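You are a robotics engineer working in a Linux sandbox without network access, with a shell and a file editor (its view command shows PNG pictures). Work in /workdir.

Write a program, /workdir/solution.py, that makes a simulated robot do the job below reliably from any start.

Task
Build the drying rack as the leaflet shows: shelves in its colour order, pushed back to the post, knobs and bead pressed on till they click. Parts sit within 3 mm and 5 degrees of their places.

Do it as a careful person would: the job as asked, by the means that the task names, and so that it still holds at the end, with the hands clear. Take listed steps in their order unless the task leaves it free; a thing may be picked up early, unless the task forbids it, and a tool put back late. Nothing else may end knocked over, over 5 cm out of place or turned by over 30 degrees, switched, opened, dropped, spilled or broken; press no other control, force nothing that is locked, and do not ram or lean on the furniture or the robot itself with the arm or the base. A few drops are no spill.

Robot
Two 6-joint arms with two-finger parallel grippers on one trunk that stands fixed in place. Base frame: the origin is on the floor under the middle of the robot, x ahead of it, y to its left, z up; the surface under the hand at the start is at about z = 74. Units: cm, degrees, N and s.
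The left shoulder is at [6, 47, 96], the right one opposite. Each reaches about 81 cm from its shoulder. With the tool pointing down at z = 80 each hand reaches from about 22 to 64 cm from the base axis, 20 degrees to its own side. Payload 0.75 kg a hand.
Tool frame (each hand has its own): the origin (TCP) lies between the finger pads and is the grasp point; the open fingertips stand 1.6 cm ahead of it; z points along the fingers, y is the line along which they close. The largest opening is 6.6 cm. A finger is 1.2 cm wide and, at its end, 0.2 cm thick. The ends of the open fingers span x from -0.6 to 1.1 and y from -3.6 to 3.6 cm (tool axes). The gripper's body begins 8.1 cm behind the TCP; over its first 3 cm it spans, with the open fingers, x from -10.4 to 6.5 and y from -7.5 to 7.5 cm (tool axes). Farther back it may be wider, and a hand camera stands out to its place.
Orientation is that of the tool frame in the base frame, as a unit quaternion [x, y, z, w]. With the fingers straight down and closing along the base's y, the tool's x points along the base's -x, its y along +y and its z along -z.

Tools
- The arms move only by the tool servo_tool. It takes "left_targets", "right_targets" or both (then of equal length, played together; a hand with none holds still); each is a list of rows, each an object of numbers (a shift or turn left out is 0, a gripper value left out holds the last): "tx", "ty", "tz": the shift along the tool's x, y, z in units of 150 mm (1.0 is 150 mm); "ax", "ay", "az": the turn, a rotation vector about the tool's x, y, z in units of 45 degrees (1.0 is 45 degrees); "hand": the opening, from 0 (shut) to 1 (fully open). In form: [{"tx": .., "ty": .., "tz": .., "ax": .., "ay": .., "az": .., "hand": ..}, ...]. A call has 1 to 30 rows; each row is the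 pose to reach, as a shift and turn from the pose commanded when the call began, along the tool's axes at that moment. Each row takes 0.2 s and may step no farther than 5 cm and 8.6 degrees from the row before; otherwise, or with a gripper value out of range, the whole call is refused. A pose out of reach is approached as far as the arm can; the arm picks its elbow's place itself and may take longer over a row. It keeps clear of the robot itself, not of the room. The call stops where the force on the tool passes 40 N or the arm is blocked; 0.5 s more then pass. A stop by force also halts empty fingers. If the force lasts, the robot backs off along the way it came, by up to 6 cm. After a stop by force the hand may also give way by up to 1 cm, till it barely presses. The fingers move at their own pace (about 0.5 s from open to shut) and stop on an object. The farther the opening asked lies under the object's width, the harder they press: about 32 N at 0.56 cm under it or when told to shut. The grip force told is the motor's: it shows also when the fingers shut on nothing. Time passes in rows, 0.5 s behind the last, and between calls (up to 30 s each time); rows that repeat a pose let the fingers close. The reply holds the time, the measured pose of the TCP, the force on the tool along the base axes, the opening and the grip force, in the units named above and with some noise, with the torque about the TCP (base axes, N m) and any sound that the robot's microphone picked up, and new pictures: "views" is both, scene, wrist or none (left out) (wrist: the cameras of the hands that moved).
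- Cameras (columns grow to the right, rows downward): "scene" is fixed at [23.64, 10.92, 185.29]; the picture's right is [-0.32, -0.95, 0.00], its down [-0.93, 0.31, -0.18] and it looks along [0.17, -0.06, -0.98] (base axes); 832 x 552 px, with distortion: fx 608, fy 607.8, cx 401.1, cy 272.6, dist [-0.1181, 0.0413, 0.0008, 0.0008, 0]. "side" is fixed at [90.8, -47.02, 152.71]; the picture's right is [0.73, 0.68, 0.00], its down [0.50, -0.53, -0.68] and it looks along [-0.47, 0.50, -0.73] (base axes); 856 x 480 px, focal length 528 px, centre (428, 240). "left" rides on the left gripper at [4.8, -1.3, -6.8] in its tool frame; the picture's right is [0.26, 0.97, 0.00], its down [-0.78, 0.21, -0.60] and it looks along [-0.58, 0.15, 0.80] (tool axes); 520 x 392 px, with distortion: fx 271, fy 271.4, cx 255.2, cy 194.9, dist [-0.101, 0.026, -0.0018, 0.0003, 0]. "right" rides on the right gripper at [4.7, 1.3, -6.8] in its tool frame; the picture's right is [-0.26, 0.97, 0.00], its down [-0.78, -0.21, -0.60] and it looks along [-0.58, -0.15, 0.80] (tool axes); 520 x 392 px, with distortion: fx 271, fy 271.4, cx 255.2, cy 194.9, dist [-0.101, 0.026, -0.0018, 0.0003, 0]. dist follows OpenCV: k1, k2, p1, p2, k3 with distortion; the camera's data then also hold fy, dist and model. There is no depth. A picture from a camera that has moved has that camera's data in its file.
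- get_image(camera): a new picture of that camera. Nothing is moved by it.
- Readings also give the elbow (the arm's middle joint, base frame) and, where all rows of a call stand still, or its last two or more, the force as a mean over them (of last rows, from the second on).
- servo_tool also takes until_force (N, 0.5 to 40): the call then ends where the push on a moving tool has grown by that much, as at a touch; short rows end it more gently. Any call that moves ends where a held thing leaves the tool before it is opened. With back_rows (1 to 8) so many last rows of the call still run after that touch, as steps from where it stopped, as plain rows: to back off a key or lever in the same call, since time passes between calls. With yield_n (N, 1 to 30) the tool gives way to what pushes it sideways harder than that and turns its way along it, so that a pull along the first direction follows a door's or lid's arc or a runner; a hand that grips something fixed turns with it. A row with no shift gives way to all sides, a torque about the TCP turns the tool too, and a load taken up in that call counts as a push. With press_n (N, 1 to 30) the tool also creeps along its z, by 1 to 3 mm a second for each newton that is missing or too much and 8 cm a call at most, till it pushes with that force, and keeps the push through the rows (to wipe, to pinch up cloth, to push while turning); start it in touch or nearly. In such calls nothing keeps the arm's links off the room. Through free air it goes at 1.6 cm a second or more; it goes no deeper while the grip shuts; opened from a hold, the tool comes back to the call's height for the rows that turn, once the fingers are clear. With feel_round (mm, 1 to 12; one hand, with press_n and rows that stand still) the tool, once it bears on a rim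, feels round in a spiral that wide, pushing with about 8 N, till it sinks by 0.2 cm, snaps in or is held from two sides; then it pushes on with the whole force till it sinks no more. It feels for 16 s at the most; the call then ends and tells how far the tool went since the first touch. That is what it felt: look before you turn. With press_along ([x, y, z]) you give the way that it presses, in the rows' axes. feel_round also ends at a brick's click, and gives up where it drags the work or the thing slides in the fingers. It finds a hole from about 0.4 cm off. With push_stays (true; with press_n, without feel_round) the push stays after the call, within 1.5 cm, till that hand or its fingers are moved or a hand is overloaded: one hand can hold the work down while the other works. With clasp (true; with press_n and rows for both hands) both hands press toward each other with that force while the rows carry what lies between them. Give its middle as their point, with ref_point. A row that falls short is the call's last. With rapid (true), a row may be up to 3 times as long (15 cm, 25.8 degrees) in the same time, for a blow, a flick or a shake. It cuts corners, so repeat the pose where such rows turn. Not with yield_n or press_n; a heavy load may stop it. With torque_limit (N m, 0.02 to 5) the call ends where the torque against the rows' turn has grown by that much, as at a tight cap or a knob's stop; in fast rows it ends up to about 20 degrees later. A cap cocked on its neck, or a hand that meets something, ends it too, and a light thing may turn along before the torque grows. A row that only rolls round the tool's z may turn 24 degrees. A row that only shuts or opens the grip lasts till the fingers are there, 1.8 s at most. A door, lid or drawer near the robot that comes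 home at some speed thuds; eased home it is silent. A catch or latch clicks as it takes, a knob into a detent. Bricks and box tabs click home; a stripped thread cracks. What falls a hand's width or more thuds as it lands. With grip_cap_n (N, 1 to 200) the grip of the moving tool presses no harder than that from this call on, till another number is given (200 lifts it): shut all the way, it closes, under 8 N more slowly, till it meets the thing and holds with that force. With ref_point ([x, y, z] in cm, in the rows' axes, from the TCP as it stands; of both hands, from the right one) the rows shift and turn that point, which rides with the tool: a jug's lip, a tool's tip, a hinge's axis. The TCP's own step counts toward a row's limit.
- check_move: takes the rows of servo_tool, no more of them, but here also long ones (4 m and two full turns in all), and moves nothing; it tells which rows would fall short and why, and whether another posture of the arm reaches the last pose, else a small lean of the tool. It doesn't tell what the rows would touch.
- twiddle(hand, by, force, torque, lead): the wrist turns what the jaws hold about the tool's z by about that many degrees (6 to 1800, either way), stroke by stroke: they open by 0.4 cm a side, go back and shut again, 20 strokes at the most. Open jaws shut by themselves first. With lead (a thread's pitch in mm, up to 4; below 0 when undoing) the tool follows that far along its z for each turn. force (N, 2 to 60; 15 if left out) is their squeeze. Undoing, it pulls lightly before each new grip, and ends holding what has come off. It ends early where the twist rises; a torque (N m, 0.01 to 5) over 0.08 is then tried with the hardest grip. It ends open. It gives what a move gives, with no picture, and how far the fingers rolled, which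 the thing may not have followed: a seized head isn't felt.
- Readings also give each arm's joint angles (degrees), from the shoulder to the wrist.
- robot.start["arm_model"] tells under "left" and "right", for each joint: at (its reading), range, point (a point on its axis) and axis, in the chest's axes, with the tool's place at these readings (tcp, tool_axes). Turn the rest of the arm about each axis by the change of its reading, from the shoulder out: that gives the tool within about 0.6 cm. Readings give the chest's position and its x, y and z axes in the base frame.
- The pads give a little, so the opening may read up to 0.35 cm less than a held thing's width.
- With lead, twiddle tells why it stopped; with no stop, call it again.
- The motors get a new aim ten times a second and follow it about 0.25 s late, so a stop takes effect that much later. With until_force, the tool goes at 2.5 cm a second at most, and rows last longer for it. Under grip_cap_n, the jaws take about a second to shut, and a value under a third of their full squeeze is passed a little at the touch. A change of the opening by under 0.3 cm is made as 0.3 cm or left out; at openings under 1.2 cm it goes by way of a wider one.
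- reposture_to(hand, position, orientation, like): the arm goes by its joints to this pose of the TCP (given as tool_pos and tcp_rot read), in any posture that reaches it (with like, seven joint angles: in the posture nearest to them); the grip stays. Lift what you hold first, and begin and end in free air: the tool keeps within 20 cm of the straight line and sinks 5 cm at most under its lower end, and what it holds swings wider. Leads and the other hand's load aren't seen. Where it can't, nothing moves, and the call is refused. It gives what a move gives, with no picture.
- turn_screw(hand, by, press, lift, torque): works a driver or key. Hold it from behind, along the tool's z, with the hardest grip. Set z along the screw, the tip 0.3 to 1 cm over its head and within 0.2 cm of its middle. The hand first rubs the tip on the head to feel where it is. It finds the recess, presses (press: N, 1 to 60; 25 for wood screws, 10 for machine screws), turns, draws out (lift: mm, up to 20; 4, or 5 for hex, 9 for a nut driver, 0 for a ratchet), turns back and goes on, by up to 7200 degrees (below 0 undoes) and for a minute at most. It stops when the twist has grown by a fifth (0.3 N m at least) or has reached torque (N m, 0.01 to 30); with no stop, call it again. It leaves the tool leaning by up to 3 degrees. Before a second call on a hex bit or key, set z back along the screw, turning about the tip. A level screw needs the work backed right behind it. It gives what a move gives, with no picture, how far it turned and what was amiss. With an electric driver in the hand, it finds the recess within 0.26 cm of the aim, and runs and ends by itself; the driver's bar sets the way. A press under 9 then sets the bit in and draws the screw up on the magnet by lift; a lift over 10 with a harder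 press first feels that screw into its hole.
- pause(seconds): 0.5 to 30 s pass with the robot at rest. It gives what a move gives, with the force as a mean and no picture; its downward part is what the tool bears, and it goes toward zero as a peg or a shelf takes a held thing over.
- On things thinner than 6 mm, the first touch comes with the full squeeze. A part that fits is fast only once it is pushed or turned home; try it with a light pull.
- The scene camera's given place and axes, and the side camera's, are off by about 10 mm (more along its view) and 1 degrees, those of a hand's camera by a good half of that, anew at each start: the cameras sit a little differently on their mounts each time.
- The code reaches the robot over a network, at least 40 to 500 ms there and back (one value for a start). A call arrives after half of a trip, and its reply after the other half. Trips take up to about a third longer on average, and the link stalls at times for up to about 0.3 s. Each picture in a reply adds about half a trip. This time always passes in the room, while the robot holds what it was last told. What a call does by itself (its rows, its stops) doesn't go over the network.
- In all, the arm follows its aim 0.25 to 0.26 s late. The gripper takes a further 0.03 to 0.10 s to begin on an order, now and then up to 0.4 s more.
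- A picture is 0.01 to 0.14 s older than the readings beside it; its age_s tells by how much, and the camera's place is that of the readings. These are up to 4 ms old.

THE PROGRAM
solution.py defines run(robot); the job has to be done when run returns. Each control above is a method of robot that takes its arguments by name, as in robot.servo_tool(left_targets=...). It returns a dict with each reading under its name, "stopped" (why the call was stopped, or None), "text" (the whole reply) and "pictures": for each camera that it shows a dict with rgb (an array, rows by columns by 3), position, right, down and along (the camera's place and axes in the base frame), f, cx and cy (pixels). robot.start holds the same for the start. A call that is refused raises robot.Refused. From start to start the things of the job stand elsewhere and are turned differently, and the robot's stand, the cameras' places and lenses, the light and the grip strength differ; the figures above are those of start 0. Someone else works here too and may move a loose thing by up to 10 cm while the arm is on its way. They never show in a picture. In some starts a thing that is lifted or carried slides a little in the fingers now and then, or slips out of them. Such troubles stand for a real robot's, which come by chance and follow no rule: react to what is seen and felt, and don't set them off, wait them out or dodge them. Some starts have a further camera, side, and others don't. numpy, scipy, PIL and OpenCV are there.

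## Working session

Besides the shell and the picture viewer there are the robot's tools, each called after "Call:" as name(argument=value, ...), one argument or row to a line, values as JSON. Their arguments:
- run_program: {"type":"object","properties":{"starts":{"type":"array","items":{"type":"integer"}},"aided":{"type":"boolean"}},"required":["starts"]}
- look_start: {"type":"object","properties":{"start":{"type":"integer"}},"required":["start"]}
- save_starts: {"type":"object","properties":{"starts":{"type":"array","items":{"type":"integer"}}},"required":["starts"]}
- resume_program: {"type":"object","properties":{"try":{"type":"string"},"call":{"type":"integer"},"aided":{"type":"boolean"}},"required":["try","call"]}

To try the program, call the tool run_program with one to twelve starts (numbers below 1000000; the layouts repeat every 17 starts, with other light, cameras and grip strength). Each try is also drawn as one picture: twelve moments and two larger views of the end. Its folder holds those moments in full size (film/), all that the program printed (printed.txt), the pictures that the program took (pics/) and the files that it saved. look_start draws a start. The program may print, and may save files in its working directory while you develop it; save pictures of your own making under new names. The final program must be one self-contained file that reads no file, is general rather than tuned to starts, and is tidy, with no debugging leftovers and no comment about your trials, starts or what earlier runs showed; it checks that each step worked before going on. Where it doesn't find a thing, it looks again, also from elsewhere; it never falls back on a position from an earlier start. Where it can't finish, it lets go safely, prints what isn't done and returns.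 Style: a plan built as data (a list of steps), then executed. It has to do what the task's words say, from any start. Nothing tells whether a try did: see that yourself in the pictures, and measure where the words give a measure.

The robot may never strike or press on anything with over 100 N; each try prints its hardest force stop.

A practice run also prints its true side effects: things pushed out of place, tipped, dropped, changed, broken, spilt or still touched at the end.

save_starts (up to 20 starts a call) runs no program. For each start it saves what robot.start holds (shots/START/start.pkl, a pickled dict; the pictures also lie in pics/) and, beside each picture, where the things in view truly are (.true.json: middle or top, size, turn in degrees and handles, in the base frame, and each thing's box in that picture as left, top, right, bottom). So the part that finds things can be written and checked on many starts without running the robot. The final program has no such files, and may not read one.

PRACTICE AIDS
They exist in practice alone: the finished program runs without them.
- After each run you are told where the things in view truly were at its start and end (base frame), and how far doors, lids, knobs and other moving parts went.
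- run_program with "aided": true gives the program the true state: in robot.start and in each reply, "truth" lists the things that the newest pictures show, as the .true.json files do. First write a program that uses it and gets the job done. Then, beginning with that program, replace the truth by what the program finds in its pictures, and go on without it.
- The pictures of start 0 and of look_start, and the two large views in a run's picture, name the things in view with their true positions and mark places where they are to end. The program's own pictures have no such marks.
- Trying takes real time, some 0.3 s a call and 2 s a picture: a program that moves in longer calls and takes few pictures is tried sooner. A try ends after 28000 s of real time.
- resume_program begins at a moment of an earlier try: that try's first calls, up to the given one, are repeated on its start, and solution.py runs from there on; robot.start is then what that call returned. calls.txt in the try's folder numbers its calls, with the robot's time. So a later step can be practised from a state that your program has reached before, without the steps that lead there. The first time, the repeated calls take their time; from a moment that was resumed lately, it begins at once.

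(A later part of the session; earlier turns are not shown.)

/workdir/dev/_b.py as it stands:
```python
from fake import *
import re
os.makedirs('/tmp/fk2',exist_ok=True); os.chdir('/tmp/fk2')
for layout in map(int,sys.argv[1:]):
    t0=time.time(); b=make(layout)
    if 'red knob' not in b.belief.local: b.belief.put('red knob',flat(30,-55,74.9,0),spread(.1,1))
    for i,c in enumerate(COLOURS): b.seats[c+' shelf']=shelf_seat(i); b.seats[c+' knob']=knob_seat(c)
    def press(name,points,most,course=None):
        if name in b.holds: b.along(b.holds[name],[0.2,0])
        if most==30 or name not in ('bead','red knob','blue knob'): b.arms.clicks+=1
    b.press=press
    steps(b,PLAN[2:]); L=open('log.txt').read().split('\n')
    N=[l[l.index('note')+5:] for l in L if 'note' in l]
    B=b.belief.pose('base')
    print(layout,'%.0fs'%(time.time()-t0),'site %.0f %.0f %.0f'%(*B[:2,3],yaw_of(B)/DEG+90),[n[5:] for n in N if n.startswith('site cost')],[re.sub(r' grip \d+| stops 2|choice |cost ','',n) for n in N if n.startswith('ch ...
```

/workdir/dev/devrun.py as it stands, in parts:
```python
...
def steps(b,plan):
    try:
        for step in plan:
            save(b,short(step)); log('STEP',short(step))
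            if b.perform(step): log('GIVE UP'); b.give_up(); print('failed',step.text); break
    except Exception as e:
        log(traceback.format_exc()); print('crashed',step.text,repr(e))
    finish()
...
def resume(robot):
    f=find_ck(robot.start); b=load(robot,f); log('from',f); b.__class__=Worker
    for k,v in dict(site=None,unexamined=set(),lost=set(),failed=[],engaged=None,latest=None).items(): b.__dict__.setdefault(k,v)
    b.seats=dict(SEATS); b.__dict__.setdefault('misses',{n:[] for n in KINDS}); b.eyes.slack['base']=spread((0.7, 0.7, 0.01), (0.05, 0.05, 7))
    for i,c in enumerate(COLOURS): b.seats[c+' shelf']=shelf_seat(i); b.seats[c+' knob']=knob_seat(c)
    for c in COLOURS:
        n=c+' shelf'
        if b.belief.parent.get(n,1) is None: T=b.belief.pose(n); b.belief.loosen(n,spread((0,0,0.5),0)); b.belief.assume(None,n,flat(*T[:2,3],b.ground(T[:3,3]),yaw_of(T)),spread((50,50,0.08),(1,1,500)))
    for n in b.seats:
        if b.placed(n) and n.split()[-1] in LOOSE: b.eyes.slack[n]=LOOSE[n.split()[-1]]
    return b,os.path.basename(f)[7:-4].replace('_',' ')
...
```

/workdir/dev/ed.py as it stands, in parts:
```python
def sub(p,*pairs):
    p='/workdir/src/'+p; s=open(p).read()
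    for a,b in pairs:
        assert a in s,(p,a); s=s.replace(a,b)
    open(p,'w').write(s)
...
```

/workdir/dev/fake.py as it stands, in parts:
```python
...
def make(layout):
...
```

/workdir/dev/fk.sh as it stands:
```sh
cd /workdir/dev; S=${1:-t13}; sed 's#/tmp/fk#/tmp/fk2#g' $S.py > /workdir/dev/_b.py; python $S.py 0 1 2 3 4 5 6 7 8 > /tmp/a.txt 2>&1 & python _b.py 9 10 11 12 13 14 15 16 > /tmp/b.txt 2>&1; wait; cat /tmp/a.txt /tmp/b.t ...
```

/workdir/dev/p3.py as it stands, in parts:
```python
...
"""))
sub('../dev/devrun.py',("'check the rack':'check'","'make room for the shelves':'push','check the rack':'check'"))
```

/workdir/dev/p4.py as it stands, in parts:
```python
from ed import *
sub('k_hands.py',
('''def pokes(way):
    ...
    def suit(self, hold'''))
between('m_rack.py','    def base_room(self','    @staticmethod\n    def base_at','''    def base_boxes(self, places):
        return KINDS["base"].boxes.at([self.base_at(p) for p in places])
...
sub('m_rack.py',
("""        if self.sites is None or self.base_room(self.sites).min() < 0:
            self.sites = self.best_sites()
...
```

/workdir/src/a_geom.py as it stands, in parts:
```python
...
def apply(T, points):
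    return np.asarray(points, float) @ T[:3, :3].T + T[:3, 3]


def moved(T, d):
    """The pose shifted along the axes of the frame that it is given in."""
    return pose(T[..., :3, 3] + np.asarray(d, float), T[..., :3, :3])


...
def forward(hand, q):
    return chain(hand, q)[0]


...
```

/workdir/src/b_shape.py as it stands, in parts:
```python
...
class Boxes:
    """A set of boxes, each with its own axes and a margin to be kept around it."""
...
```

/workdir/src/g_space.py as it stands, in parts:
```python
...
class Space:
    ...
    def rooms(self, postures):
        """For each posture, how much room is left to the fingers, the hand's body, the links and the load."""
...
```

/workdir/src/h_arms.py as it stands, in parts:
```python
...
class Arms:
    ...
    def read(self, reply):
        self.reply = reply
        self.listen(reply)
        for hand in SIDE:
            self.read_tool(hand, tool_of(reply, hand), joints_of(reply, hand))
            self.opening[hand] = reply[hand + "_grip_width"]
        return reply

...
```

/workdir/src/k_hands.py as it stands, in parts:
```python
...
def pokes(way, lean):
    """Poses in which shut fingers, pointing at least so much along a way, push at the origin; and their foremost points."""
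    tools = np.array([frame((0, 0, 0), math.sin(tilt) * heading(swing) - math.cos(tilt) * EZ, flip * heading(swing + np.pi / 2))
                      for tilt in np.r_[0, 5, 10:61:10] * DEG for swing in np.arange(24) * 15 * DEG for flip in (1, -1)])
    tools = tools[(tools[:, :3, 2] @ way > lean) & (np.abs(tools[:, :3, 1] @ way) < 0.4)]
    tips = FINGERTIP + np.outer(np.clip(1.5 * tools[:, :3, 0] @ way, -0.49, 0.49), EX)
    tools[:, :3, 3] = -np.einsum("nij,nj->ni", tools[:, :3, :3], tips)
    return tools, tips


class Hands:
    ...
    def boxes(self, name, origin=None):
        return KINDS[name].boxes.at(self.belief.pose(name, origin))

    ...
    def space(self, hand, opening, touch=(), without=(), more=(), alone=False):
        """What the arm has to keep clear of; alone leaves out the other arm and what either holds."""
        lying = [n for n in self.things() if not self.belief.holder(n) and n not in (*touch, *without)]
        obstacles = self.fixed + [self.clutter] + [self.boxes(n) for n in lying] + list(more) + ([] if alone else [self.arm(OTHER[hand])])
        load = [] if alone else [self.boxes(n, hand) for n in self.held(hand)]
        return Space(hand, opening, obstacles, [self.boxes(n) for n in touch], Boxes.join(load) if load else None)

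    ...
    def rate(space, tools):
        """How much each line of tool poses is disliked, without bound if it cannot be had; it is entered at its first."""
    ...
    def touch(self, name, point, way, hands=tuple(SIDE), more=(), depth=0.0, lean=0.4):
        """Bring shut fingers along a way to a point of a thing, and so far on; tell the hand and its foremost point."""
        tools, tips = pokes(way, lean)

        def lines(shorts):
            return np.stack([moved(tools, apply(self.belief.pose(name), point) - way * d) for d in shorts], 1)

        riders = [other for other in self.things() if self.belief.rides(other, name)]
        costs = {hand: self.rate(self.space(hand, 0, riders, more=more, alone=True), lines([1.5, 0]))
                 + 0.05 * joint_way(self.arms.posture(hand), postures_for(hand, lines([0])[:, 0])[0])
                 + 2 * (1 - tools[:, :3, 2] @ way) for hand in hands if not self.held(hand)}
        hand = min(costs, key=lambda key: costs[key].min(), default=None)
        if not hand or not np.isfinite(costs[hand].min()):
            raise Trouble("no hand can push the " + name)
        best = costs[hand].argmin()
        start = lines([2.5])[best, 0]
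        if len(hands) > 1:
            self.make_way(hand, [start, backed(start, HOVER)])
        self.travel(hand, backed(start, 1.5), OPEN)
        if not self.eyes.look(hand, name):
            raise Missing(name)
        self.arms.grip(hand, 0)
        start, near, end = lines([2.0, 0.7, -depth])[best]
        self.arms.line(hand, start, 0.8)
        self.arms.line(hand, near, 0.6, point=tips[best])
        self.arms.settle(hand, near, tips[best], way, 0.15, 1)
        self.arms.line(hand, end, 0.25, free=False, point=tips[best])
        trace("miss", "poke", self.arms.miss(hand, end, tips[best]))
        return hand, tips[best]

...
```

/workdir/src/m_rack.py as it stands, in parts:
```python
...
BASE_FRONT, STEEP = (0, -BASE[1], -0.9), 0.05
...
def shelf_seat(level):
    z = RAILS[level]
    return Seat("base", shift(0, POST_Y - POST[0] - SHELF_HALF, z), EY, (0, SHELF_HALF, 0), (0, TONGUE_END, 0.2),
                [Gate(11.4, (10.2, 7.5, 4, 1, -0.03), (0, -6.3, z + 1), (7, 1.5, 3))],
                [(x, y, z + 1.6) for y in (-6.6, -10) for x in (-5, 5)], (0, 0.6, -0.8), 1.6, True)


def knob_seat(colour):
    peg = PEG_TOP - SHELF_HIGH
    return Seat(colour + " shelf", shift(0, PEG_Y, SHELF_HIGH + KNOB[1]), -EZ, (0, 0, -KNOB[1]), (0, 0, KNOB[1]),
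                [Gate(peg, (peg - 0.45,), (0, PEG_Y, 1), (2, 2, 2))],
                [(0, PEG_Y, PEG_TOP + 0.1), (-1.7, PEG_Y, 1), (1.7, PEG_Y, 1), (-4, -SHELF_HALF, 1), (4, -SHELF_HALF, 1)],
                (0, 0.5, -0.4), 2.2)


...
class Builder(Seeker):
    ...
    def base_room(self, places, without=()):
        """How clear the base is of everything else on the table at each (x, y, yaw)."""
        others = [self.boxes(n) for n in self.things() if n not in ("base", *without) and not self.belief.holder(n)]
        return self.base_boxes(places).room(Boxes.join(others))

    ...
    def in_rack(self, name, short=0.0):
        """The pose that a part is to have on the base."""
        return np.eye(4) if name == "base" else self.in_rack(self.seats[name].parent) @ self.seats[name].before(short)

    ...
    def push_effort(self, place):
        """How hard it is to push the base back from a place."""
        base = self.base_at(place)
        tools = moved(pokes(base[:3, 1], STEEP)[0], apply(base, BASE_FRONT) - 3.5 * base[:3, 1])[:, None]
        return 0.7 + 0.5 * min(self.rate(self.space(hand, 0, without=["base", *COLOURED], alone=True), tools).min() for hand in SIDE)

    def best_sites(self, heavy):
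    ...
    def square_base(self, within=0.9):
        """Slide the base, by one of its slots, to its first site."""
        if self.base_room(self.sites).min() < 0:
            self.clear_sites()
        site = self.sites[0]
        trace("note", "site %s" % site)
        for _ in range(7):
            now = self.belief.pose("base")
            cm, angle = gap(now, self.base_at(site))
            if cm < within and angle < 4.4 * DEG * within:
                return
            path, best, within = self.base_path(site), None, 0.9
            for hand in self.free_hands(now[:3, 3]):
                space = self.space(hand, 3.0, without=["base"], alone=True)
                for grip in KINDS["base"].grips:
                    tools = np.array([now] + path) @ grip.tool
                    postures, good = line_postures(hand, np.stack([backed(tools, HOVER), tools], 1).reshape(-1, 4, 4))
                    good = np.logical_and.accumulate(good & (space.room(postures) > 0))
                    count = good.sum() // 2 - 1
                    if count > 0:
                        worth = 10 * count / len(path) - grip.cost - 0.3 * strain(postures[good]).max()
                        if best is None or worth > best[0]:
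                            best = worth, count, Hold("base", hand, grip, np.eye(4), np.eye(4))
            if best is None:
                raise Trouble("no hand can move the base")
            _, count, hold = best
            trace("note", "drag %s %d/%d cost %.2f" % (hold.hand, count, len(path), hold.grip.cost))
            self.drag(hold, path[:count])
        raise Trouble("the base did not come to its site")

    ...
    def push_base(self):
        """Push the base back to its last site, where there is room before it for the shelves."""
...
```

```bash
cd /workdir/dev; cat ed.py; python - <<'E'
from ed import *
sub('m_rack.py',("if self.base_room(self.sites).min() < 0:","if self.sites is None or self.base_room(self.sites).min() < 0:"))
sub('../dev/devrun.py',("dict(site=None,","dict(sites=None,heavy=set(),reserved=Boxes.of(),"))
E
(time bash fk.sh) > /tmp/fk_out.txt 2>&1; cat /tmp/fk_out.txt
```

```text
def sub(p,*pairs):
    p='/workdir/src/'+p; s=open(p).read()
    for a,b in pairs:
        assert a in s,(p,a); s=s.replace(a,b)
    open(p,'w').write(s)
def between(p,a,b,new):
    p='/workdir/src/'+p; s=open(p).read(); i=s.index(a); j=s.index(b,i) if b else len(s)
    open(p,'w').write(s[:i]+new+s[j:])
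0 51s site 45 3 8 [cost 9.8 nearer 4 []] [green R 0.1 stops 3] [] []
1 65s site 45 4 0 [cost 21.5 nearer 4 []] [blue L 0.1 stops 3, green R 0.2 stops 3, yellow L 3.3, red R 0.0 stops 3] [] []
2 42s site 45 5 8 [cost 12.8 nearer 4 []] [blue L 0.0 stops 3, blue knob L 3.9 stops 3, blue knob L 5.5, green R 3.2] [] []
3 52s site 45 9 7 ["cost 18.2 nearer 0 [red]"] [yoke R 3.1, blue L 0.1 stops 3, green R 3.7, yellow knob L 2.8, red R 0.0 stops 3] [] []
4 42s site 45 4 0 [cost 14.4 nearer 4 []] [blue L 0.1 stops 3, red R 3.8] [] []
5 97s site 46 -11 1 [cost 21.3 nearer 7 []] [L L 2.2, post R 2.3, blue L 0.0 stops 3, yellow L 0.0 stops 3] [] []
make room for the shelves: no clear way for the R arm
make room for the shelves: no clear way for the R arm
make room for the shelves: no clear way for the R arm
make room for the shelves: no clear way for the R arm
make room for the shelves: no clear way for the R arm
make room for the shelves: no clear way for the R arm
make room for the shelves: no clear way for the R arm
make room for the shelves: no clear way for the R arm
make room for the shelves: no clear way for the R arm
make room for the shelves: no clear way for the R arm
failed make room for the shelves
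6 67s site 40 -4 -0 ["cost 16.1 nearer 7 [blue]"] [post L 4.3] [TROUBLE no clear way for the R arm, TROUBLE no clear way for the R arm] []
7 60s site 45 0 16 ["cost 8.4 nearer 7 [blue]"] [blue L 2.2] [] []
8 55s site 45 4 0 [cost 21.1 nearer 4 []] [blue L 0.2 stops 3, green R 0.1 stops 3, yellow L 4.1, red R 0.0 stops 3] [] []
9 85s site 47 0 8 [cost 16.9 nearer 7 []] [blue L 0.0 stops 3, yellow L 3.3, red R 2.2] [] []
make room for the shelves: no clear way for the R arm
make room for the shelves: no clear way for the R arm
make room for the shelves: no clear way for the R arm
make room for the shelves: no clear way for the R arm
make room for the shelves: no clear way for the R arm
make room for the shelves: no clear way for the R arm
make room for the shelves: no clear way for the R arm
make room for the shelves: no clear way for the R arm
make room for the shelves: no clear way for the R arm
make room for the shelves: no clear way for the R arm
failed make room for the shelves
10 49s site 39 -1 8 [cost 13.8 nearer 7 []] [] [TROUBLE no clear way for the R arm, TROUBLE no clear way for the R arm] []
11 44s site 45 5 -0 [cost 16.5 nearer 4 []] [blue L 0.2 stops 3, yellow L 4.1, red R 0.0 stops 3] [] []
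12 62s site 46 0 8 [cost 15.4 nearer 7 []] [blue L 2.7, green R 0.1 stops 3, yellow knob L 2.1] [] []
13 81s site 47 0 8 [cost 11.6 nearer 7 []] [blue L 0.0 stops 3] [] []
14 95s site 46 -7 -24 [cost 16.4 nearer 0 []] [rod L 2.9, blue L 0.0 stops 3, yellow knob L 2.2] [] []
15 77s site 46 0 8 [cost 18.8 nearer 7 []] [blue L 0.0 stops 3, green R 1.9 stops 3, red R 2.4] [] []
16 82s site 47 -3 -8 [cost 14.3 nearer 7 []] [post L 3.5, yellow L 2.2] [] []

real	9m36.020s
user	17m9.960s
sys	0m53.151s
```

```bash
cd /workdir; cat src/g_space.py; cat src/h_arms.py
```

```text
# ------------------------------------------------------- room for the arms

PLATFORM = 83.6
FURNITURE = Boxes.join([Boxes.of((18, 110, -90, 90, 60, TABLE)),
                        Boxes.of((-40, 18, -75, 75, 60, PLATFORM), margin=1.3),
                        Boxes.of((-22, -8, -6, 6, 83, 190), margin=1.0)])
POSTURE_LOW = np.array([-120, -70, 22, -168, 10, -171]) * DEG
POSTURE_HIGH = np.array([120, 67, 168, 168, 120, 171]) * DEG
SAFE_GAP = 2.0


def postures_for(hand, poses):
    """Joint angles for tool poses, and whether they keep well within the joints' ranges."""
    q, reached = solve(hand, np.asarray(poses))
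    return q, reached & ((q > POSTURE_LOW) & (q < POSTURE_HIGH)).all(-1)


def posture(hand, T):
    q, good = postures_for(hand, T)
    return q if good else None


def line_postures(hand, poses):
    """The postures for lines of tool poses, and whether each can be had, following on those before it."""
    q, good = postures_for(hand, poses)
    good[..., 1:] &= np.abs(np.diff(q, axis=-2)).max(-1) < 2.0
    return q, np.logical_and.accumulate(good, -1)


def strain(q):
    """How awkward postures are: nearly stretched, near a limit or with the wrist nearly straight."""
    slack = np.minimum(q - POSTURE_LOW, POSTURE_HIGH - q) / (np.array([20, 12, 34, 60, 25, 15]) * DEG)
    return np.maximum(1 - slack, 0) ** 2 @ [1, 1, 7, 1, 2, 1.5] + 0.15 * q[..., 3] ** 2


def arm_boxes(hand, q, opening):
    T = forward(hand, q)
    return Boxes.join([finger_boxes(opening).at(T), HAND_BODY.at(T), link_boxes(hand, [q])])


class Space:
    """What one arm has to keep clear of.

    The fingers may touch the things in touch; load is what rides with the tool, as boxes in its frame.
    """

    def __init__(self, hand, opening, obstacles, touch=(), load=None):
        self.hand, self.fingers, self.load = hand, finger_boxes(opening), load
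        self.obstacles = Boxes.join(obstacles)
        self.all = Boxes.join([self.obstacles, *touch])

    def rooms(self, postures):
        """For each posture, how much room is left to the fingers, the hand's body, the links and the load."""
        poses = forward(self.hand, np.array(postures))
        sets = [(self.fingers.at(poses), self.obstacles), (HAND_BODY.at(poses), self.all),
                (link_boxes(self.hand, postures), self.all)]
        if self.load is not None:
            sets.append((self.load.at(poses), self.all))
        return np.array([boxes.room(others).reshape(len(poses), -1).min(1) for boxes, others in sets])

    def room(self, postures):
        return self.rooms(postures).min(0)

    def route(self, start, goal):
        """Postures from start to goal, such that the straight joint moves between them are clear."""
        rng = np.random.default_rng(0)
        nodes = [start, goal] + [q for end in (start, goal) for q in self.ways_out(end)]
        ends = self.room([start, goal]) - 0.15
        if ends[1] < -0.6:
            return None
        for least, gain, more in ((SAFE_GAP, 0.12, 0), (SAFE_GAP, 0.12, 25), (1.4, 0.05, 25), (0.8, 0, 40)):
            for _ in range(more):
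                q = start + (goal - start) * rng.uniform() + rng.normal(size=6) * [0.4, 0.3, 0.3, 0.3, 0.3, 0.5]
                nodes.append(np.clip(q - [0, 0.3, 0, 0, 0, 0], POSTURE_LOW, POSTURE_HIGH))
            free = nodes[:2] + [q for q, room in zip(nodes[2:], self.room(nodes[2:])) if room >= least]

            def clear(i, j):
                size = joint_way(free[i], free[j])
                t = np.linspace(0, 1, int(size / 2.0) + 3)
                need = np.full(len(t), least)
                for node, way in ((i, t), (j, 1 - t)):
                    if node < 2:
                        need = np.minimum(need, ends[node] + gain * size * way)
                return (self.room(free[i] + t[:, None] * (free[j] - free[i])) >= need).all()

            path = shortest_path(joint_way(np.array(free)[:, None], np.array(free)) + 8, clear)
            if path:
                return [free[i] for i in path]
        return None

    def ways_out(self, q):
        """Postures above, behind and nearer to the shoulder than the given one."""
        T = forward(self.hand, q)
        inward, back = unit((shoulder(self.hand) - T[:3, 3]) * [1, 1, 0]), -T[:3, 2]
        steps = [EZ * 4, EZ * 10, EZ * 18 + inward * 5, back * 3, back * 7, back * 4 + EZ * 3, inward * 8 + EZ * 3,
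                 inward * 3 + EZ * 4, inward * 16 + EZ * 12]
        found, good = postures_for(self.hand, moved(T, steps))
        raised = [np.clip(q + np.array([0, -a, a * b, 0, a * (1 - b), 0]) * DEG, POSTURE_LOW, POSTURE_HIGH)
                  for a, b in ((6, 0), (18, 0), (40, 0.4))]
        return list(found[good]) + raised


def joint_way(a, b):
    """About how far the hand goes between two postures."""
    return np.linalg.norm((a - b) * [50, 50, 42, 22, 24, 15], axis=-1)


def shortest_path(lengths, clear=lambda i, j: True):
    """The shortest chain of nodes from the first to the second whose links are clear, tested as needed."""
    lengths, tested = np.array(lengths, float), set()
    while True:
        far, before = dijkstra(lengths, indices=0, return_predecessors=True)
        if not np.isfinite(far[1]):
            return None
        path = [1]
        while path[0]:
            path.insert(0, before[path[0]])
        for i, j in zip(path, path[1:]):
            if (i, j) not in tested:
                tested.add((i, j))
                if not clear(i, j):
                    lengths[i, j] = lengths[j, i] = np.inf
                    break
        else:
            return path
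# ------------------------------------------------------------ moving the arms

STIFFNESS = np.array([130.0, 210.0, 220.0, 80.0, 120.0, 20.0]) * 100
PLAY = np.array([0.11, 1.05, 0.33, 0.12, 0.14, 0.14]) * DEG
JITTER = np.array([0.06, 0.08, 0.12, 0.11, 0.14, 0.14]) * DEG
LOCK = 1.4 * DEG
FINGERTIP = np.array([0.38, 0, TIP])


class Trouble(Exception):
    """A step did not go as it should; it may be tried again."""


class Lead:
    """How far one arm's command is ahead of its joints.

    Friction holds a joint until the command leads it by its play. Lead and play are learnt from each free move.
    """

    def __init__(self):
        self.now, self.play = np.zeros(6), PLAY.copy()
        self.cov = np.zeros((6, 2, 2))
        self.cov[:, 1, 1] = (0.2 * PLAY) ** 2
        self.forget()

    def forget(self):
        self.now = np.zeros(6)
        self.cov[:, 0, 0], self.cov[:, 0, 1], self.cov[:, 1, 0] = (0.7 * DEG) ** 2, 0, 0

    def commands(self, q, targets, take_up):
        """The commands that take the joints through the targets, and the way each joint goes last."""
        lead, way, commands = np.clip(self.now, -1.4 * self.play, 1.4 * self.play), np.zeros(6), []
        if all(abs(target[1] - q[1]) < 0.012 * DEG for target in targets):
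            lead[1] = np.clip(lead[1], -0.3 * DEG, 0.3 * DEG)
        for target in targets:
            moves = np.abs(target - q) > 0.012 * DEG
            way = np.where(moves, np.sign(target - q), way)
            before, lead = lead, np.where(moves, way * self.play, lead)
            if take_up and abs(lead[1] - before[1]) > 0.8 * DEG:
                commands.append(q + before + 0.85 * (lead - before))
            q = np.where(moves, target, q)
            commands.append(q + lead)
        return commands, way

    def learn(self, way, travel):
        self.cov[:, 0, 0] += (0.02 * DEG) ** 2 + (0.008 * norm(travel)) ** 2
        self.cov[:, 1, 1] += (min(0.1 * norm(travel), 0.12) * PLAY) ** 2
        for j in np.flatnonzero(way):
            row = np.array([1.0, -way[j]])
            error = way[j] * self.play[j] - self.now[j]
            variance = row @ self.cov[j] @ row + JITTER[j] ** 2 * (1 + 20 * norm(travel))
            gain = self.cov[j] @ row / max(variance, error ** 2 / 6)
            change = gain * error
            self.cov[j] -= np.outer(gain, row @ self.cov[j])
            self.now[j] += change[0]
            self.play[j] = np.clip(self.play[j] + change[1], 0.5 * PLAY[j], 1.6 * PLAY[j])


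class Arms:
    """Both arms, told where the tool is truly to be."""

    def __init__(self, robot, belief):
        self.robot, self.belief = robot, belief
        self.lead = {hand: Lead() for hand in SIDE}
        self.opening, self.clicks = {}, 0
        self.read(robot.start)

    def listen(self, reply):
        self.clicks += any(sound in str(reply.get("heard", "")) for sound in ("snap", "click"))

    def read(self, reply):
        self.reply = reply
        self.listen(reply)
        for hand in SIDE:
            self.read_tool(hand, tool_of(reply, hand), joints_of(reply, hand))
            self.opening[hand] = reply[hand + "_grip_width"]
        return reply

    def read_tool(self, hand, T, rough):
        q = inverse(hand, T, rough)
        q = rough if q is None or np.abs(q - rough).max() > 1.5 * DEG else q
        if hand in self.belief.joints:
            self.lead[hand].now -= q - self.belief.joints[hand]
        self.belief.arm_moved(hand, q)

    def tool(self, hand):
        return self.belief.pose(hand)

    def posture(self, hand):
        q = inverse(hand, self.tool(hand), self.belief.joints[hand])
        return self.belief.joints[hand] if q is None else q

    def play(self, targets, openings=None, free=True, hold=1):
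        """Take the joints of one or both arms through target readings in one call, then hold for some rows."""
        arguments, rapid, ways = {}, False, {}
        before = dict(self.belief.joints)
        for hand, path in targets.items():
            lead = self.lead[hand]
            commands, ways[hand] = lead.commands(before[hand], path, len(targets) == 1 and len(path) < 14)
            commands += commands[-1:] * hold
            poses = [forward(hand, q) for q in [before[hand] + lead.now] + commands]
            rapid |= any(cm > 4.9 or angle > 8.4 * DEG for cm, angle in map(gap, poses, poses[1:]))
            steps = [inv(poses[0]) @ T for T in poses[1:]]
            rows = [dict(zip(("tx", "ty", "tz", "ax", "ay", "az"), map(float, np.r_[D[:3, 3] / 15, w / (45 * DEG)])))
                    for D, w in zip(steps, unwrapped_turns(steps))]
            if openings and openings.get(hand) is not None:
                rows[0]["hand"] = float(np.clip(openings[hand] / OPEN, 0, 1))
            arguments[hand + "_targets"] = rows
            lead.now = commands[-1] - before[hand]
        if rapid:
            arguments["rapid"] = True
        try:
            reply = self.read(self.robot.servo_tool(**arguments))
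        except self.robot.Refused as refusal:
            for hand in targets:
                self.lead[hand].forget()
            raise Trouble("the move was refused: %s" % refusal) from refusal
        hindered = reply["stopped"] or next((reply[key] for key in reply if "out of reach" in key), None)
        for hand in targets:
            if hindered:
                self.lead[hand].forget()
            elif free:
                self.lead[hand].learn(ways[hand], np.abs(self.belief.joints[hand] - before[hand]))
        if hindered:
            raise Trouble("the move was hindered: %s" % hindered)
        return reply

    def reading(self, hand, T, near):
        q = self.belief.reading_for(hand, T, near)
        if q is None or (q < JOINT_LOW).any() or (q > JOINT_HIGH).any():
            raise Trouble("out of the %s arm's reach" % hand)
        return q

    def readings(self, hand, poses, point=None, axis=None):
        """The joint readings for tool poses.

        If only a point of the tool has to be exact, or an axis through it, the tool rather leans
        a little than stir the stiff shoulder.
        """
        found = [self.belief.joints[hand]]
        for T in poses:
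            found.append(self.reading(hand, T, found[-1]))
        turns = [found[0][1] - q[1] for q in found[1:]]
        if point is not None and np.abs(turns).max() < LOCK:
            weights = np.eye(6)
            weights[3:, 3:] = 4 * np.eye(3) if axis is None else 8 * np.eye(3) - 7 * np.outer(axis, axis)
            for q, T, back in zip(found[1:], poses, turns):
                J = weights @ lever(T[:3, :3] @ point) @ jacobian(hand, q)
                q += np.insert(np.linalg.lstsq(np.delete(J, 1, 1), -J[:, 1] * back, rcond=None)[0], 1, back)
        return found[1:]

    def follow(self, hand, postures, opening=None, pace=1.0):
        """Go through postures by straight joint moves, easing into and out of each."""
        path = []
        for a, b in zip(postures, postures[1:]):
            poses = forward(hand, np.linspace(a, b, 7))
            cm, angle = 6 * np.max(list(map(gap, poses, poses[1:])), axis=0)
            count = int(max(cm / 5.0, angle / (11 * DEG), np.abs(b - a).max() / (12 * DEG)) / pace) + 2
            t = np.arange(1, count + 1) / count
            path += [a + (b - a) * k for k in t - 0.08 * np.sin(2 * np.pi * t)]
        path = [self.reading(hand, forward(hand, q), q) for q in path]
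        self.run(hand, path, opening, hold=2)

    def run(self, hand, path, opening=None, free=True, hold=1):
        """Play target readings, in as many calls as they need."""
        parts = np.array_split(np.array(path), (len(path) - 1) // 27 + 1)
        for k, part in enumerate(parts):
            last = k == len(parts) - 1
            self.play({hand: list(part)}, {hand: opening}, free and last, hold * last)

    def line(self, hand, goal, step=2.0, opening=None, free=True, point=None):
        """Take the tool straight to a pose, so many cm a row."""
        start = self.tool(hand)
        cm, angle = gap(start, goal)
        count = int(max(cm / step, angle / (6 * DEG))) + 1
        poses = [blend(start, goal, (k + 1) / count) for k in range(count)]
        self.run(hand, self.readings(hand, poses, point), opening, free)

    def miss(self, hand, goal, point):
        """How far a point that rides with the tool is from where it would be at the goal."""
        return apply(goal, point) - apply(self.tool(hand), point)

    def settle(self, hand, goal, point, way, within, tries=3):
        """Correct the tool in free air until a point that rides with it lies on a line along a way."""
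        for _ in range(tries):
            miss = self.miss(hand, goal, point)
            if norm(miss - 0.75 * way * (way @ miss)) < within:
                break
            self.line(hand, moved(goal, way * min(0.1, max(0.0, -way @ miss))), point=point)

    @staticmethod
    def strained(hand, q, point, force):
        """How far the joints' aims have to lead for a point of the tool to press with a force."""
        arm = forward(hand, q)[:3, :3] @ np.asarray(point, float)
        return jacobian(hand, q).T @ np.r_[force, np.cross(arm, force)] / STIFFNESS

    def grip(self, hand, opening):
        """Open or shut the fingers, and tell where they have stopped."""
        row = {"hand": float(np.clip(opening / OPEN, 0, 1))}
        self.read(self.robot.servo_tool(**{hand + "_targets": [row]}))
        return self.opening[hand]


def unwrapped_turns(steps):
    """Rotation vectors of the steps, each as near as may be to the one before."""
    last = np.zeros(3)
    for D in steps:
        w = rotvec(D[:3, :3])
        other = w * (1 - 2 * np.pi / max(norm(w), 1e-9))
        last = w if norm(w - last) <= norm(other - last) else other
        yield last
```

```bash
cd /workdir/dev; cat > t63.py <<'E'
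from fake import *
os.makedirs('/tmp/fk',exist_ok=True); os.chdir('/tmp/fk')
for layout in map(int,sys.argv[1:]):
    b=make(layout)
    for i,c in enumerate(COLOURS): b.seats[c+' shelf']=shelf_seat(i); b.seats[c+' knob']=knob_seat(c)
    steps(b,PLAN[2:6]); print(b.sites)
    print([l for l in open('log.txt').read().split('\n') if 'choice' in l or 'site' in l])
    go=b.go
    def g(hand,q,opening=None):
        T=forward(hand,q); sp=b.space(hand,OPEN)
        print(hand,q/DEG,T[:3,3],T[:3,2],T[:3,1],sp.rooms([q]).ravel(),b.space(hand,0).rooms([q]).ravel())
        return go(hand,q,opening)
    b.go=g
    try: b.push_base()
    except Trouble as e: print(e)
E
python t63.py 6 > /tmp/a.txt & sed 's#/tmp/fk#/tmp/fk2#g' t63.py > _b.py; python _b.py 10; wait; cat /tmp/a.txt
```

```text
(array([39.57, -0.97, -1.43]), array([46.5 ,  0.  , -1.43]))
['   0    0.0   note site cost 13.8 nearer 7 []', '   0    0.0   note site [39.57 -0.97 -1.43]', '  14   22.6   note site [39.57 -0.97 -1.43]', '  14   22.6   note choice left panel left cost 0.1 grip 11 stops 2', '  39   55.6   note choice right panel right cost 0.1 grip 11 stops 2', '  64   89.8   note choice post left cost 1.5 grip 5 stops 2']
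right [ 70.9   39.46  88.88 -25.83  47.88  87.76] [28.28 -2.37 77.98] [ 0.34 -0.   -0.94] [-0.  1.  0.] [ 2.15 -0.46  3.  ] [ 2.15 -0.46  3.  ]
left [-30. -18. 112.   0.  80.   0.] [ 30.64  32.77 104.43] [ 0.09 -0.05 -0.99] [0.5  0.87 0.  ] [3. 3. 3.] [3. 3. 3.]
no clear way for the right arm
(array([39.5 , -4.5 , -1.57]), array([46.5 , -4.5 , -1.57]))
["   0    0.0   note site cost 16.1 nearer 7 ['blue shelf']", '  16   23.4   note site [39.5  -4.5  -1.57]', '  30   44.6   note site [39.5  -4.5  -1.57]', '  30   44.6   note choice left panel left cost 0.3 grip 14 stops 2', '  55   79.6   note choice right panel right cost 0.0 grip 11 stops 2', '  80  112.8   note choice post left cost 4.3 grip 7 stops 2']
left [-30. -18. 112.   0.  80.   0.] [ 30.64  32.77 104.43] [ 0.09 -0.05 -0.99] [0.5  0.87 0.  ] [3. 3. 3.] [3. 3. 3.]
right [ 70.04  36.57  94.67 -27.05  44.99  88.73] [28.28 -4.46 77.98] [ 0.34  0.   -0.94] [-0.  1.  0.] [ 2.15 -0.47  3.  ] [ 2.15 -0.47  3.  ]
no clear way for the right arm
```

```bash
cd /workdir; cat src/c_hand.py; cat src/e_parts.py
```

```text
# ---------------------------------------------------------------- the hand

OPEN = 6.6
TIP = 1.6
CAMERA_MOUNT = {
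    "left": pose([4.77, -1.27, -6.85], rot(np.array([-31.0, -23.97, 72.43]) * DEG)),
    "right": pose([4.79, 1.18, -6.88], rot(np.array([-25.55, -33.43, 100.75]) * DEG)),
}


def finger_point(way, back, edge, outer=0):
    """A point of a shut finger, so far back from its tip, on its -x (0) or +x (1) edge."""
    x = (-0.11 - 0.365 * back, 0.87 + 0.198 * back)[edge]
    return x, way * (0.102 * back + outer * (0.2 + 0.336 * back)), TIP - back


def finger_shape(way):
    wedge = Solid([finger_point(way, b, e, o) for b in (0, 8) for e in (0, 1) for o in (0, 1)], True)
    knuckle = Solid([(x, way * y, z) for x, z in ((1.6, -2.7), (2.3, -3.3), (2.65, -4.2), (2.65, -7), (0, -7))
                     for y in (0.6, 3.0)], True)
    shape = Shape([], lines=[(finger_point(way, 0.15, 0), finger_point(way, 5, 0)),
                             (finger_point(way, 0.15, 1, 1), finger_point(way, 3, 1, 1))]
                  + [(finger_point(way, 0, 0), finger_point(way, 0, 1))] * 2, blank=[wedge, knuckle])
    return shape


FINGERS = {way: finger_shape(way) for way in (-1, 1)}


def finger_screens(mount, opening):
    """The fingers as they stand before a hand's camera."""
    return [(FINGERS[way], inv(mount) @ shift(y=way * opening / 2), 0.12) for way in (-1, 1)]


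def finger_boxes(opening):
    spans = []
    for near, far in ((0, 0.4), (0.4, 0.9), (0.9, 1.6), (1.6, 2.6), (2.6, 3.8), (3.8, 5.0), (5.0, 7.0), (7.0, 8.8)):
        low, high = {7.0: (-2.8, 2.8), 8.8: (-2.2, 2.0)}.get(far, [finger_point(1, far, edge)[0] for edge in (0, 1)])
        inner, outer = finger_point(1, near, 0)[1], min(finger_point(1, far, 0, 1)[1], 2.9)
        spans += [(low, high, way * (opening / 2 + inner), way * (opening / 2 + outer), TIP - far, TIP - near)
                  for way in (-1, 1)]
    return Boxes.of(*spans)


HAND_BODY = Boxes.join([
    Boxes.of((-2.1, 1.6, -7.6, 7.6, -9.7, -7.0), (1.6, 6.5, -2.4, 2.4, -9.0, -6.6), (-4.2, 1.6, -2.6, 2.6, -13.3, -8.0),
             (-7.5, -4.0, -2.2, 2.2, -13.3, -11.2), (-3.8, 3.8, -3.8, 3.8, -22.5, -13.0), margin=0.4),
    Boxes.of((-2.2, 2.2, -2.2, 2.2, -1.2, 1.2), margin=0.4).at(shift(-8.8, 0, -11.2) @ turn(EY, 25 * DEG))])


def link_boxes(hand, postures):
    """The upper arm and the forearm in each of the postures."""
    _, points, directions = chain(hand, np.array(postures))
    along, across = unit(points[:, 2:4] - points[:, 1:3]), directions[:, 1:3]
    axes = np.stack([np.cross(across, along), across, along], -1).reshape(-1, 3, 3)
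    halves = np.tile([[4.5, 4.5, 18.5], [3.2, 3.5, 17.5]], (len(postures), 1))
    return Boxes((points[:, 2:4] + points[:, 1:3]).reshape(-1, 3) / 2, axes, halves, np.ones(len(axes)))
# ------------------------------------------------------------------ the kit
# The rack's frame is that of its base: x to the right, y to the back, z up from the base's top.

TABLE = 74.0
BOARD, BOARD_HALF = 0.6, (15.0, 16.5)
BASE = (8.8, 7.6, 2.0)
SLOT_X, SLOT_Y, POST_Y = 6.1, -0.8, 5.63
TENON, PANEL_TOP, EAR_HOLE, EAR_TOP = 1.6, 15.0, 18.2, 19.9
PLATE = 0.43
RAILS = [1.28 + 3.5 * level for level in range(4)]
POST = (0.595, 15.0)
POST_DEPTH = 1.8
ROD_HEAD, ROD_LENGTH, ROD_TIP = 1.7, 14.7, 1.0
SHELF_HALF, SHELF_HIGH, TONGUE_END, PEG_Y, PEG_TOP = 5.75, 0.82, -10.32, -8.84, 1.77
KNOB = (1.05, 0.9)
BEAD = (1.1, 1.0)


@dataclass
class Grip:
    """The tool's pose in a thing's frame, the width between the fingers, and how much it is disliked."""
    tool: np.ndarray
    width: float
    cost: float


@dataclass
class Kind:
    """What is known of a sort of thing: turns are the ways in which it is like itself, rests those in which it can lie."""
    shape: Shape
    boxes: Boxes
    grips: list = ()
    turns: list = (np.eye(4),)
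    rests: list = (np.eye(4),)


def grips(point, across, way, width, tilts, cost=0.0, flips=(1, -1)):
    """Pinches whose fingertips reach a point along a way, tilted about the line between them."""
    found = []
    for tilt in tilts:
        tip = np.array(point, float) - np.multiply(way, 0.49 * abs(math.sin(tilt * DEG)))
        for flip in flips:
            tool = frame(tip, rot(np.multiply(across, tilt * DEG)) @ way, np.multiply(across, flip))
            found.append(Grip(tool @ shift(-0.38, 0, -TIP), width, cost + (tilt / 45) ** 2))
    return found


SPINS = [turn(EZ, a * DEG) for a in range(0, 360, 15)]
LYING = turn(EX, 90 * DEG)
UPSIDE_DOWN = turn(EX, np.pi)
LEANING = shift(z=1.0) @ turn(EX, 58.6 * DEG)


def base_kind():
    x, y, high = BASE
    a, b, front, back = SLOT_X - 0.483, SLOT_X + 0.483, SLOT_Y - 3.04, SLOT_Y + 3.04
    spans = [(-x, x, -y, front, -high, 0), (-x, x, back, y, -high, 0), (-a, a, front, back, -high, 0),
             (b, x, front, back, -high, 0), (-x, -b, front, back, -high, 0)]
    shape = Shape([box(*s) for s in spans], rims=[((0, POST_Y, 0), EZ, 0.615)])
    walls = [g for side in (-1, 1)
             for g in grips((side * (b + x) / 2, SLOT_Y, -0.85), EX, -EZ, x - b, range(-45, 46, 15))]
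    return Kind(shape, Boxes.of((-x, x, -y, y, -high, 0)), walls, rests=[shift(z=high)])


def panel_kind(inward):
    """A side panel whose rails lie toward +x (inward 1) or -x."""
    t, face = PLATE, inward * (PLATE + 0.8)
    ear = Solid([(a * (t - c), b * (1.6 - c), z) for a in (-1, 1) for b in (-1, 1)
                 for c, z in ((0, PANEL_TOP), (0, EAR_TOP - 0.2), (0.18, EAR_TOP))])
    rails = [Solid([(x, y, top - down) for x in (inward * t, face)
                    for y, down in ((-5.5, 0.7), (-5.5, 0.3), (-4.85, 0), (5.5, 0), (5.5, 0.7))]) for top in RAILS]
    plate, tenon = (-t, t, -5.5, 5.5, 0, PANEL_TOP), (-t, t, -2.98, 2.98, -TENON, 0)
    foot = Solid([(a * (t - c), b * (2.98 - c), z) for a in (-1, 1) for b in (-1, 1)
                  for c, z in ((0, 0), (0, 0.2 - TENON), (0.18, -TENON))])
    shape = Shape([box(*plate), foot, ear] + rails, rims=[((x, 0, EAR_HOLE), EX, 0.58) for x in (-t, t)])
    boxes = Boxes.of(plate, tenon, (-t, t, -1.6, 1.6, PANEL_TOP, EAR_TOP),
                     *[(inward * t, face, -5.5, 5.5, top - 0.7, top) for top in RAILS])
    pinches = grips((0, 0, EAR_HOLE - 1.9), EX, -EZ, 2 * t, range(-50, 51, 10))
    for grip in pinches:
        foot_in_view = -0.1 < grip.tool[2, 0] < 0.4
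        grip.cost += 0.0 if foot_in_view else 0.8
    return Kind(shape, boxes, pinches, rests=[shift(z=t) @ turn(EY, -inward * 90 * DEG)])


def post_kind():
    r, length = POST
    pinches = [g for deep, cost in ((2.4, 0.0), (1.2, 0.5))
               for g in grips((0, 0, length - deep), EX, -EZ, 2 * r, range(0, 57, 8), cost)]
    return Kind(Shape([drum(r, 0, length, bevel=0.1)]), Boxes.of((-r, r, -r, r, 0, length)), pinches, SPINS,
                [shift(z=r) @ LYING])


def yoke_kind():
    a, b, h = SLOT_X - 0.5, SLOT_X + 0.5, PLATE
    spans = [(-8, 8, -2.6, -1.64, -h, h), (-8, 8, 1.64, 2.6, -h, h), (-a, a, -1.64, 1.64, -h, h),
             (b, 8, -1.64, 1.64, -h, h), (-8, -b, -1.64, 1.64, -h, h)]
    pinches = [g for x in (0, 4) for deep, cost in ((0.25, 0.0), (-0.14, 0.8))
               for g in grips((x, 0, -h - deep), EY, -EZ, 5.2, range(-40, 41, 10), cost + 0.2 * x)]
    return Kind(Shape([box(*s) for s in spans]), Boxes.of((-8, 8, -2.6, 2.6, -h, h)), pinches,
                [np.eye(4), turn(EZ, np.pi), UPSIDE_DOWN, turn(EY, np.pi)], [shift(z=h)])


def rod_kind():
    """The rod lies along z, with the underside of its head at the origin."""
    shape = Shape([drum(1.095, -ROD_HEAD, 0, bevel=0.2), drum(0.495, 0, ROD_LENGTH - ROD_TIP),
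                   drum(0.376, ROD_LENGTH - ROD_TIP, ROD_LENGTH, bevel=0.1)])
    boxes = Boxes.of((-1, 1, -1, 1, -ROD_HEAD, 0), (-0.47, 0.47, -0.47, 0.47, 0, ROD_LENGTH))
    return Kind(shape, boxes, grips((0, -0.7, -0.85), EX, -EY, 2.11, range(-50, 11, 10), flips=(1,)), SPINS,
                [shift(z=1.1) @ turn(EX, 92.5 * DEG)])


def shelf_kind():
    w, l, h = 5.555, SHELF_HALF, SHELF_HIGH
    inner = l - 0.94
    back = Solid([(a * (w - dx), l - dy, z) for a in (-1, 1) for z in (0, h)
                  for dx, dy in ((0, 0.94), (0, 0.475), (0.41, 0))])
    outline = [(1.69, -l)] + [(0.94 + 0.75 * math.cos(a), TONGUE_END + 0.75 - 0.75 * math.sin(a))
                              for a in np.arange(4) * np.pi / 6]
    solids = [box(-w, w, -l, -inner, 0, h), back, box(-w, 0.97 - w, -inner, inner, 0, h),
              box(w - 0.97, w, -inner, inner, 0, h), drum(0.39, h, PEG_TOP, 0, PEG_Y),
              Solid([(a * x, y, z) for x, y in outline for a in (-1, 1) for z in (0, h)])]
    solids += [box(k * 1.71 - 0.54, k * 1.71 + 0.54, -inner, inner, 0, 0.33) for k in range(-2, 3)]
    boxes = Boxes.of((-w, w, -l, l, 0, h), (-1.69, 1.69, TONGUE_END, -l, 0, h),
                     (-0.39, 0.39, PEG_Y - 0.39, PEG_Y + 0.39, h, PEG_TOP))
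    pinches = [g for y, cost in ((-8.8, 0.0), (-7.5, 0.1))
               for g in grips((0, y, 0.12), EX, -EZ, 3.38, (-16, -8, 0, 4, 8, 12, 16, 24, 32), cost)]
    return Kind(Shape(solids), boxes, pinches)


def knob_kind():
    """The knob stands along z with its hole below."""
    r, h = KNOB
    pinches = (grips((0, 0, 0.4 - h), EX, -EZ, 2 * r, (0, 10, 20, 30, 40, 48))
               + grips((0, 0, h - 0.4), EX, EZ, 2 * r, (40, 50)))
    return Kind(Shape([drum(r, -h, h, bevel=0.2)]), Boxes.of((-r, r, -r, r, -h, h)), pinches, SPINS,
                [shift(z=h), shift(z=r) @ LYING, shift(z=h) @ UPSIDE_DOWN])


def bead_kind():
    """The bead's hole opens toward -z."""
    r, h = BEAD
    return Kind(Shape([drum(r, -h, h, bevel=0.2)], rims=[((0, 0, -h), EZ, 0.5)]), Boxes.of((-r, r, -r, r, -h, h)),
                grips((0, -0.42, 0.1), EX, -EY, 2 * r, (-45, 0, 20, 30, 38, 45)), SPINS,
                [shift(z=r) @ LYING, shift(z=h), shift(z=h) @ UPSIDE_DOWN])


def board_kind(side):
    """A board that the kit is laid out on, with the holders of its parts."""
    (w, l), x = BOARD_HALF, -12.5 * side
    span = (-w, w, -l, l, 0, BOARD)
    holders = [(x - 1.6, x + 1.6, 5.2, 14.8, 0, 2.2)] + {
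        1: [(10, 13, 5, 8, 0, 2.0), (-0.5, 0.5, 11.3, 14.9, 0, 2.0), (6.5, 7.5, 11.3, 14.9, 0, 2.0)],
        -1: [(-5.2, -4.2, 10.4, 15.2, 0, 1.5), (0.2, 1.2, 10.4, 15.2, 0, 1.5), (-12.4, -10.6, 4.8, 7.4, 0, 0.95)]}[side]
    return Kind(Shape([box(*span)]), Boxes.of(span, *holders))


def leaflet_kind():
    """The leaflet leans on its stand, with the middle of its lower edge over the origin."""
    corners = apply(LEANING, [(-21, 0, 0), (21, 0, 0), (21, 29.7, 0), (-21, 29.7, 0)])
    shape = Shape([], lines=zip(corners, np.roll(corners, 1, 0)), blank=[Solid([*corners, *corners + EY * 0.2])])
    return Kind(shape, Boxes.join([Boxes.of((-21, 21, 0, 29.7, -3, 0), margin=1.0).at(LEANING), Boxes.of((-21, 21, 9, 20, 0, 16))]))


TINTS = {"blue": (-0.35, 0.44), "green": (-0.55, -0.5), "yellow": (0.2, -0.95), "red": (0.97, -0.08), "bead": (0.29, 0.56),
         "base": (0.28, -0.37), "rod": (0.28, -0.37), "post": (0.24, -0.35), "panel": (0.2, -0.33), "yoke": (0.03, -0.05),
         "board": (-0.03, -0.06), "table": (0.16, -0.29)}
COLOURS = ("blue", "green", "yellow", "red")
COLOURED = [colour + sort for colour in COLOURS for sort in (" shelf", " knob")]
BOARDS = ("left board", "right board")
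HOLDERS = {"left panel": ("left board", shift(-12.5, 10, BOARD + TENON)), "post": ("left board", shift(11.5, 6.5, BOARD)),
           "rod": ("left board", frame((-3.32, 13.1, 2.1), EX, EZ)), "right panel": ("right board", shift(12.5, 10, BOARD + TENON)),
           "yoke": ("right board", shift(-2, 12.8, 2.03)), "bead": ("right board", frame((-11.5, 6.1, 1.7), EX, EZ))}
SOCKETS = {"left panel": TENON, "right panel": TENON, "post": 1.4}
SHELF_KIND, KNOB_KIND = shelf_kind(), knob_kind()
KINDS = {"base": base_kind(), "left panel": panel_kind(1), "right panel": panel_kind(-1), "post": post_kind(),
         "yoke": yoke_kind(), "rod": rod_kind(), "bead": bead_kind(),
         "left board": board_kind(1), "right board": board_kind(-1), "leaflet": leaflet_kind(),
         **{c + " shelf": SHELF_KIND for c in COLOURS}, **{c + " knob": KNOB_KIND for c in COLOURS}}
```

```bash
cd /workdir/dev; python - <<'E'
from ed import *
sub('k_hands.py',("np.r_[0, 5, 10:61:10]","np.r_[0:20:5, 20:61:10]"),("lines([1.5, 0]))","lines([2.5, 0]))"))
sub('m_rack.py',('''        tools = moved(pokes(base[:3, 1], STEEP)[0], apply(base, BASE_FRONT) - 3.5 * base[:3, 1])[:, None]
        return 0.7 + 0.5 * min(self.rate(self.space(hand, 0, without=["base", *COLOURED], alone=True), tools).min() for hand in SIDE)
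''','''        tools = moved(pokes(base[:3, 1], STEEP)[0], apply(base, BASE_FRONT))
        lines = np.stack([moved(tools, -3.0 * base[:3, 1]), tools], 1)
        uprights = [KINDS[name].boxes.at(base @ self.in_rack(name)) for name in SOCKETS]
        spaces = [self.space(hand, 0, without=["base", *SOCKETS, *COLOURED], more=uprights, alone=True) for hand in SIDE]
        return 0.5 + 0.3 * min(self.rate(space, lines).min() for space in spaces)
'''))
E
cat t62.py
```

```text
from fake import *
os.makedirs('/tmp/fk',exist_ok=True); os.chdir('/tmp/fk')
def show(layout,sites):
    b=make(layout); print('layout',layout,[b.belief.pose(n)[:2,3] for n in BOARDS])
    for x,y,a in sites:
        last=np.array([x,y,FACING+a*DEG])
        print((x,y,a),'late',[round(float(b.effort(last,[n],99)),1) for n in ['yoke','rod']+[c+' shelf' for c in COLOURS]])
        for d in (0,3,5,7,9):
            first=last-d*heading(last[2]+np.pi/2)
            print('  ',d,'room %.1f'%b.base_room([first])[0],'push %.1f'%b.push_effort(first),[round(float(b.effort(first,[n],99)),1) for n in SOCKETS])
show(13,[(45,0,8),(45,0,0)]); show(7,[(45,0,8),(45,0,0)]); show(5,[(43.5,-9,-32),(45,-9,-8),(45,-10.5,0)]); show(6,[(45,-9,-24),(45,-9,-8)])
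```

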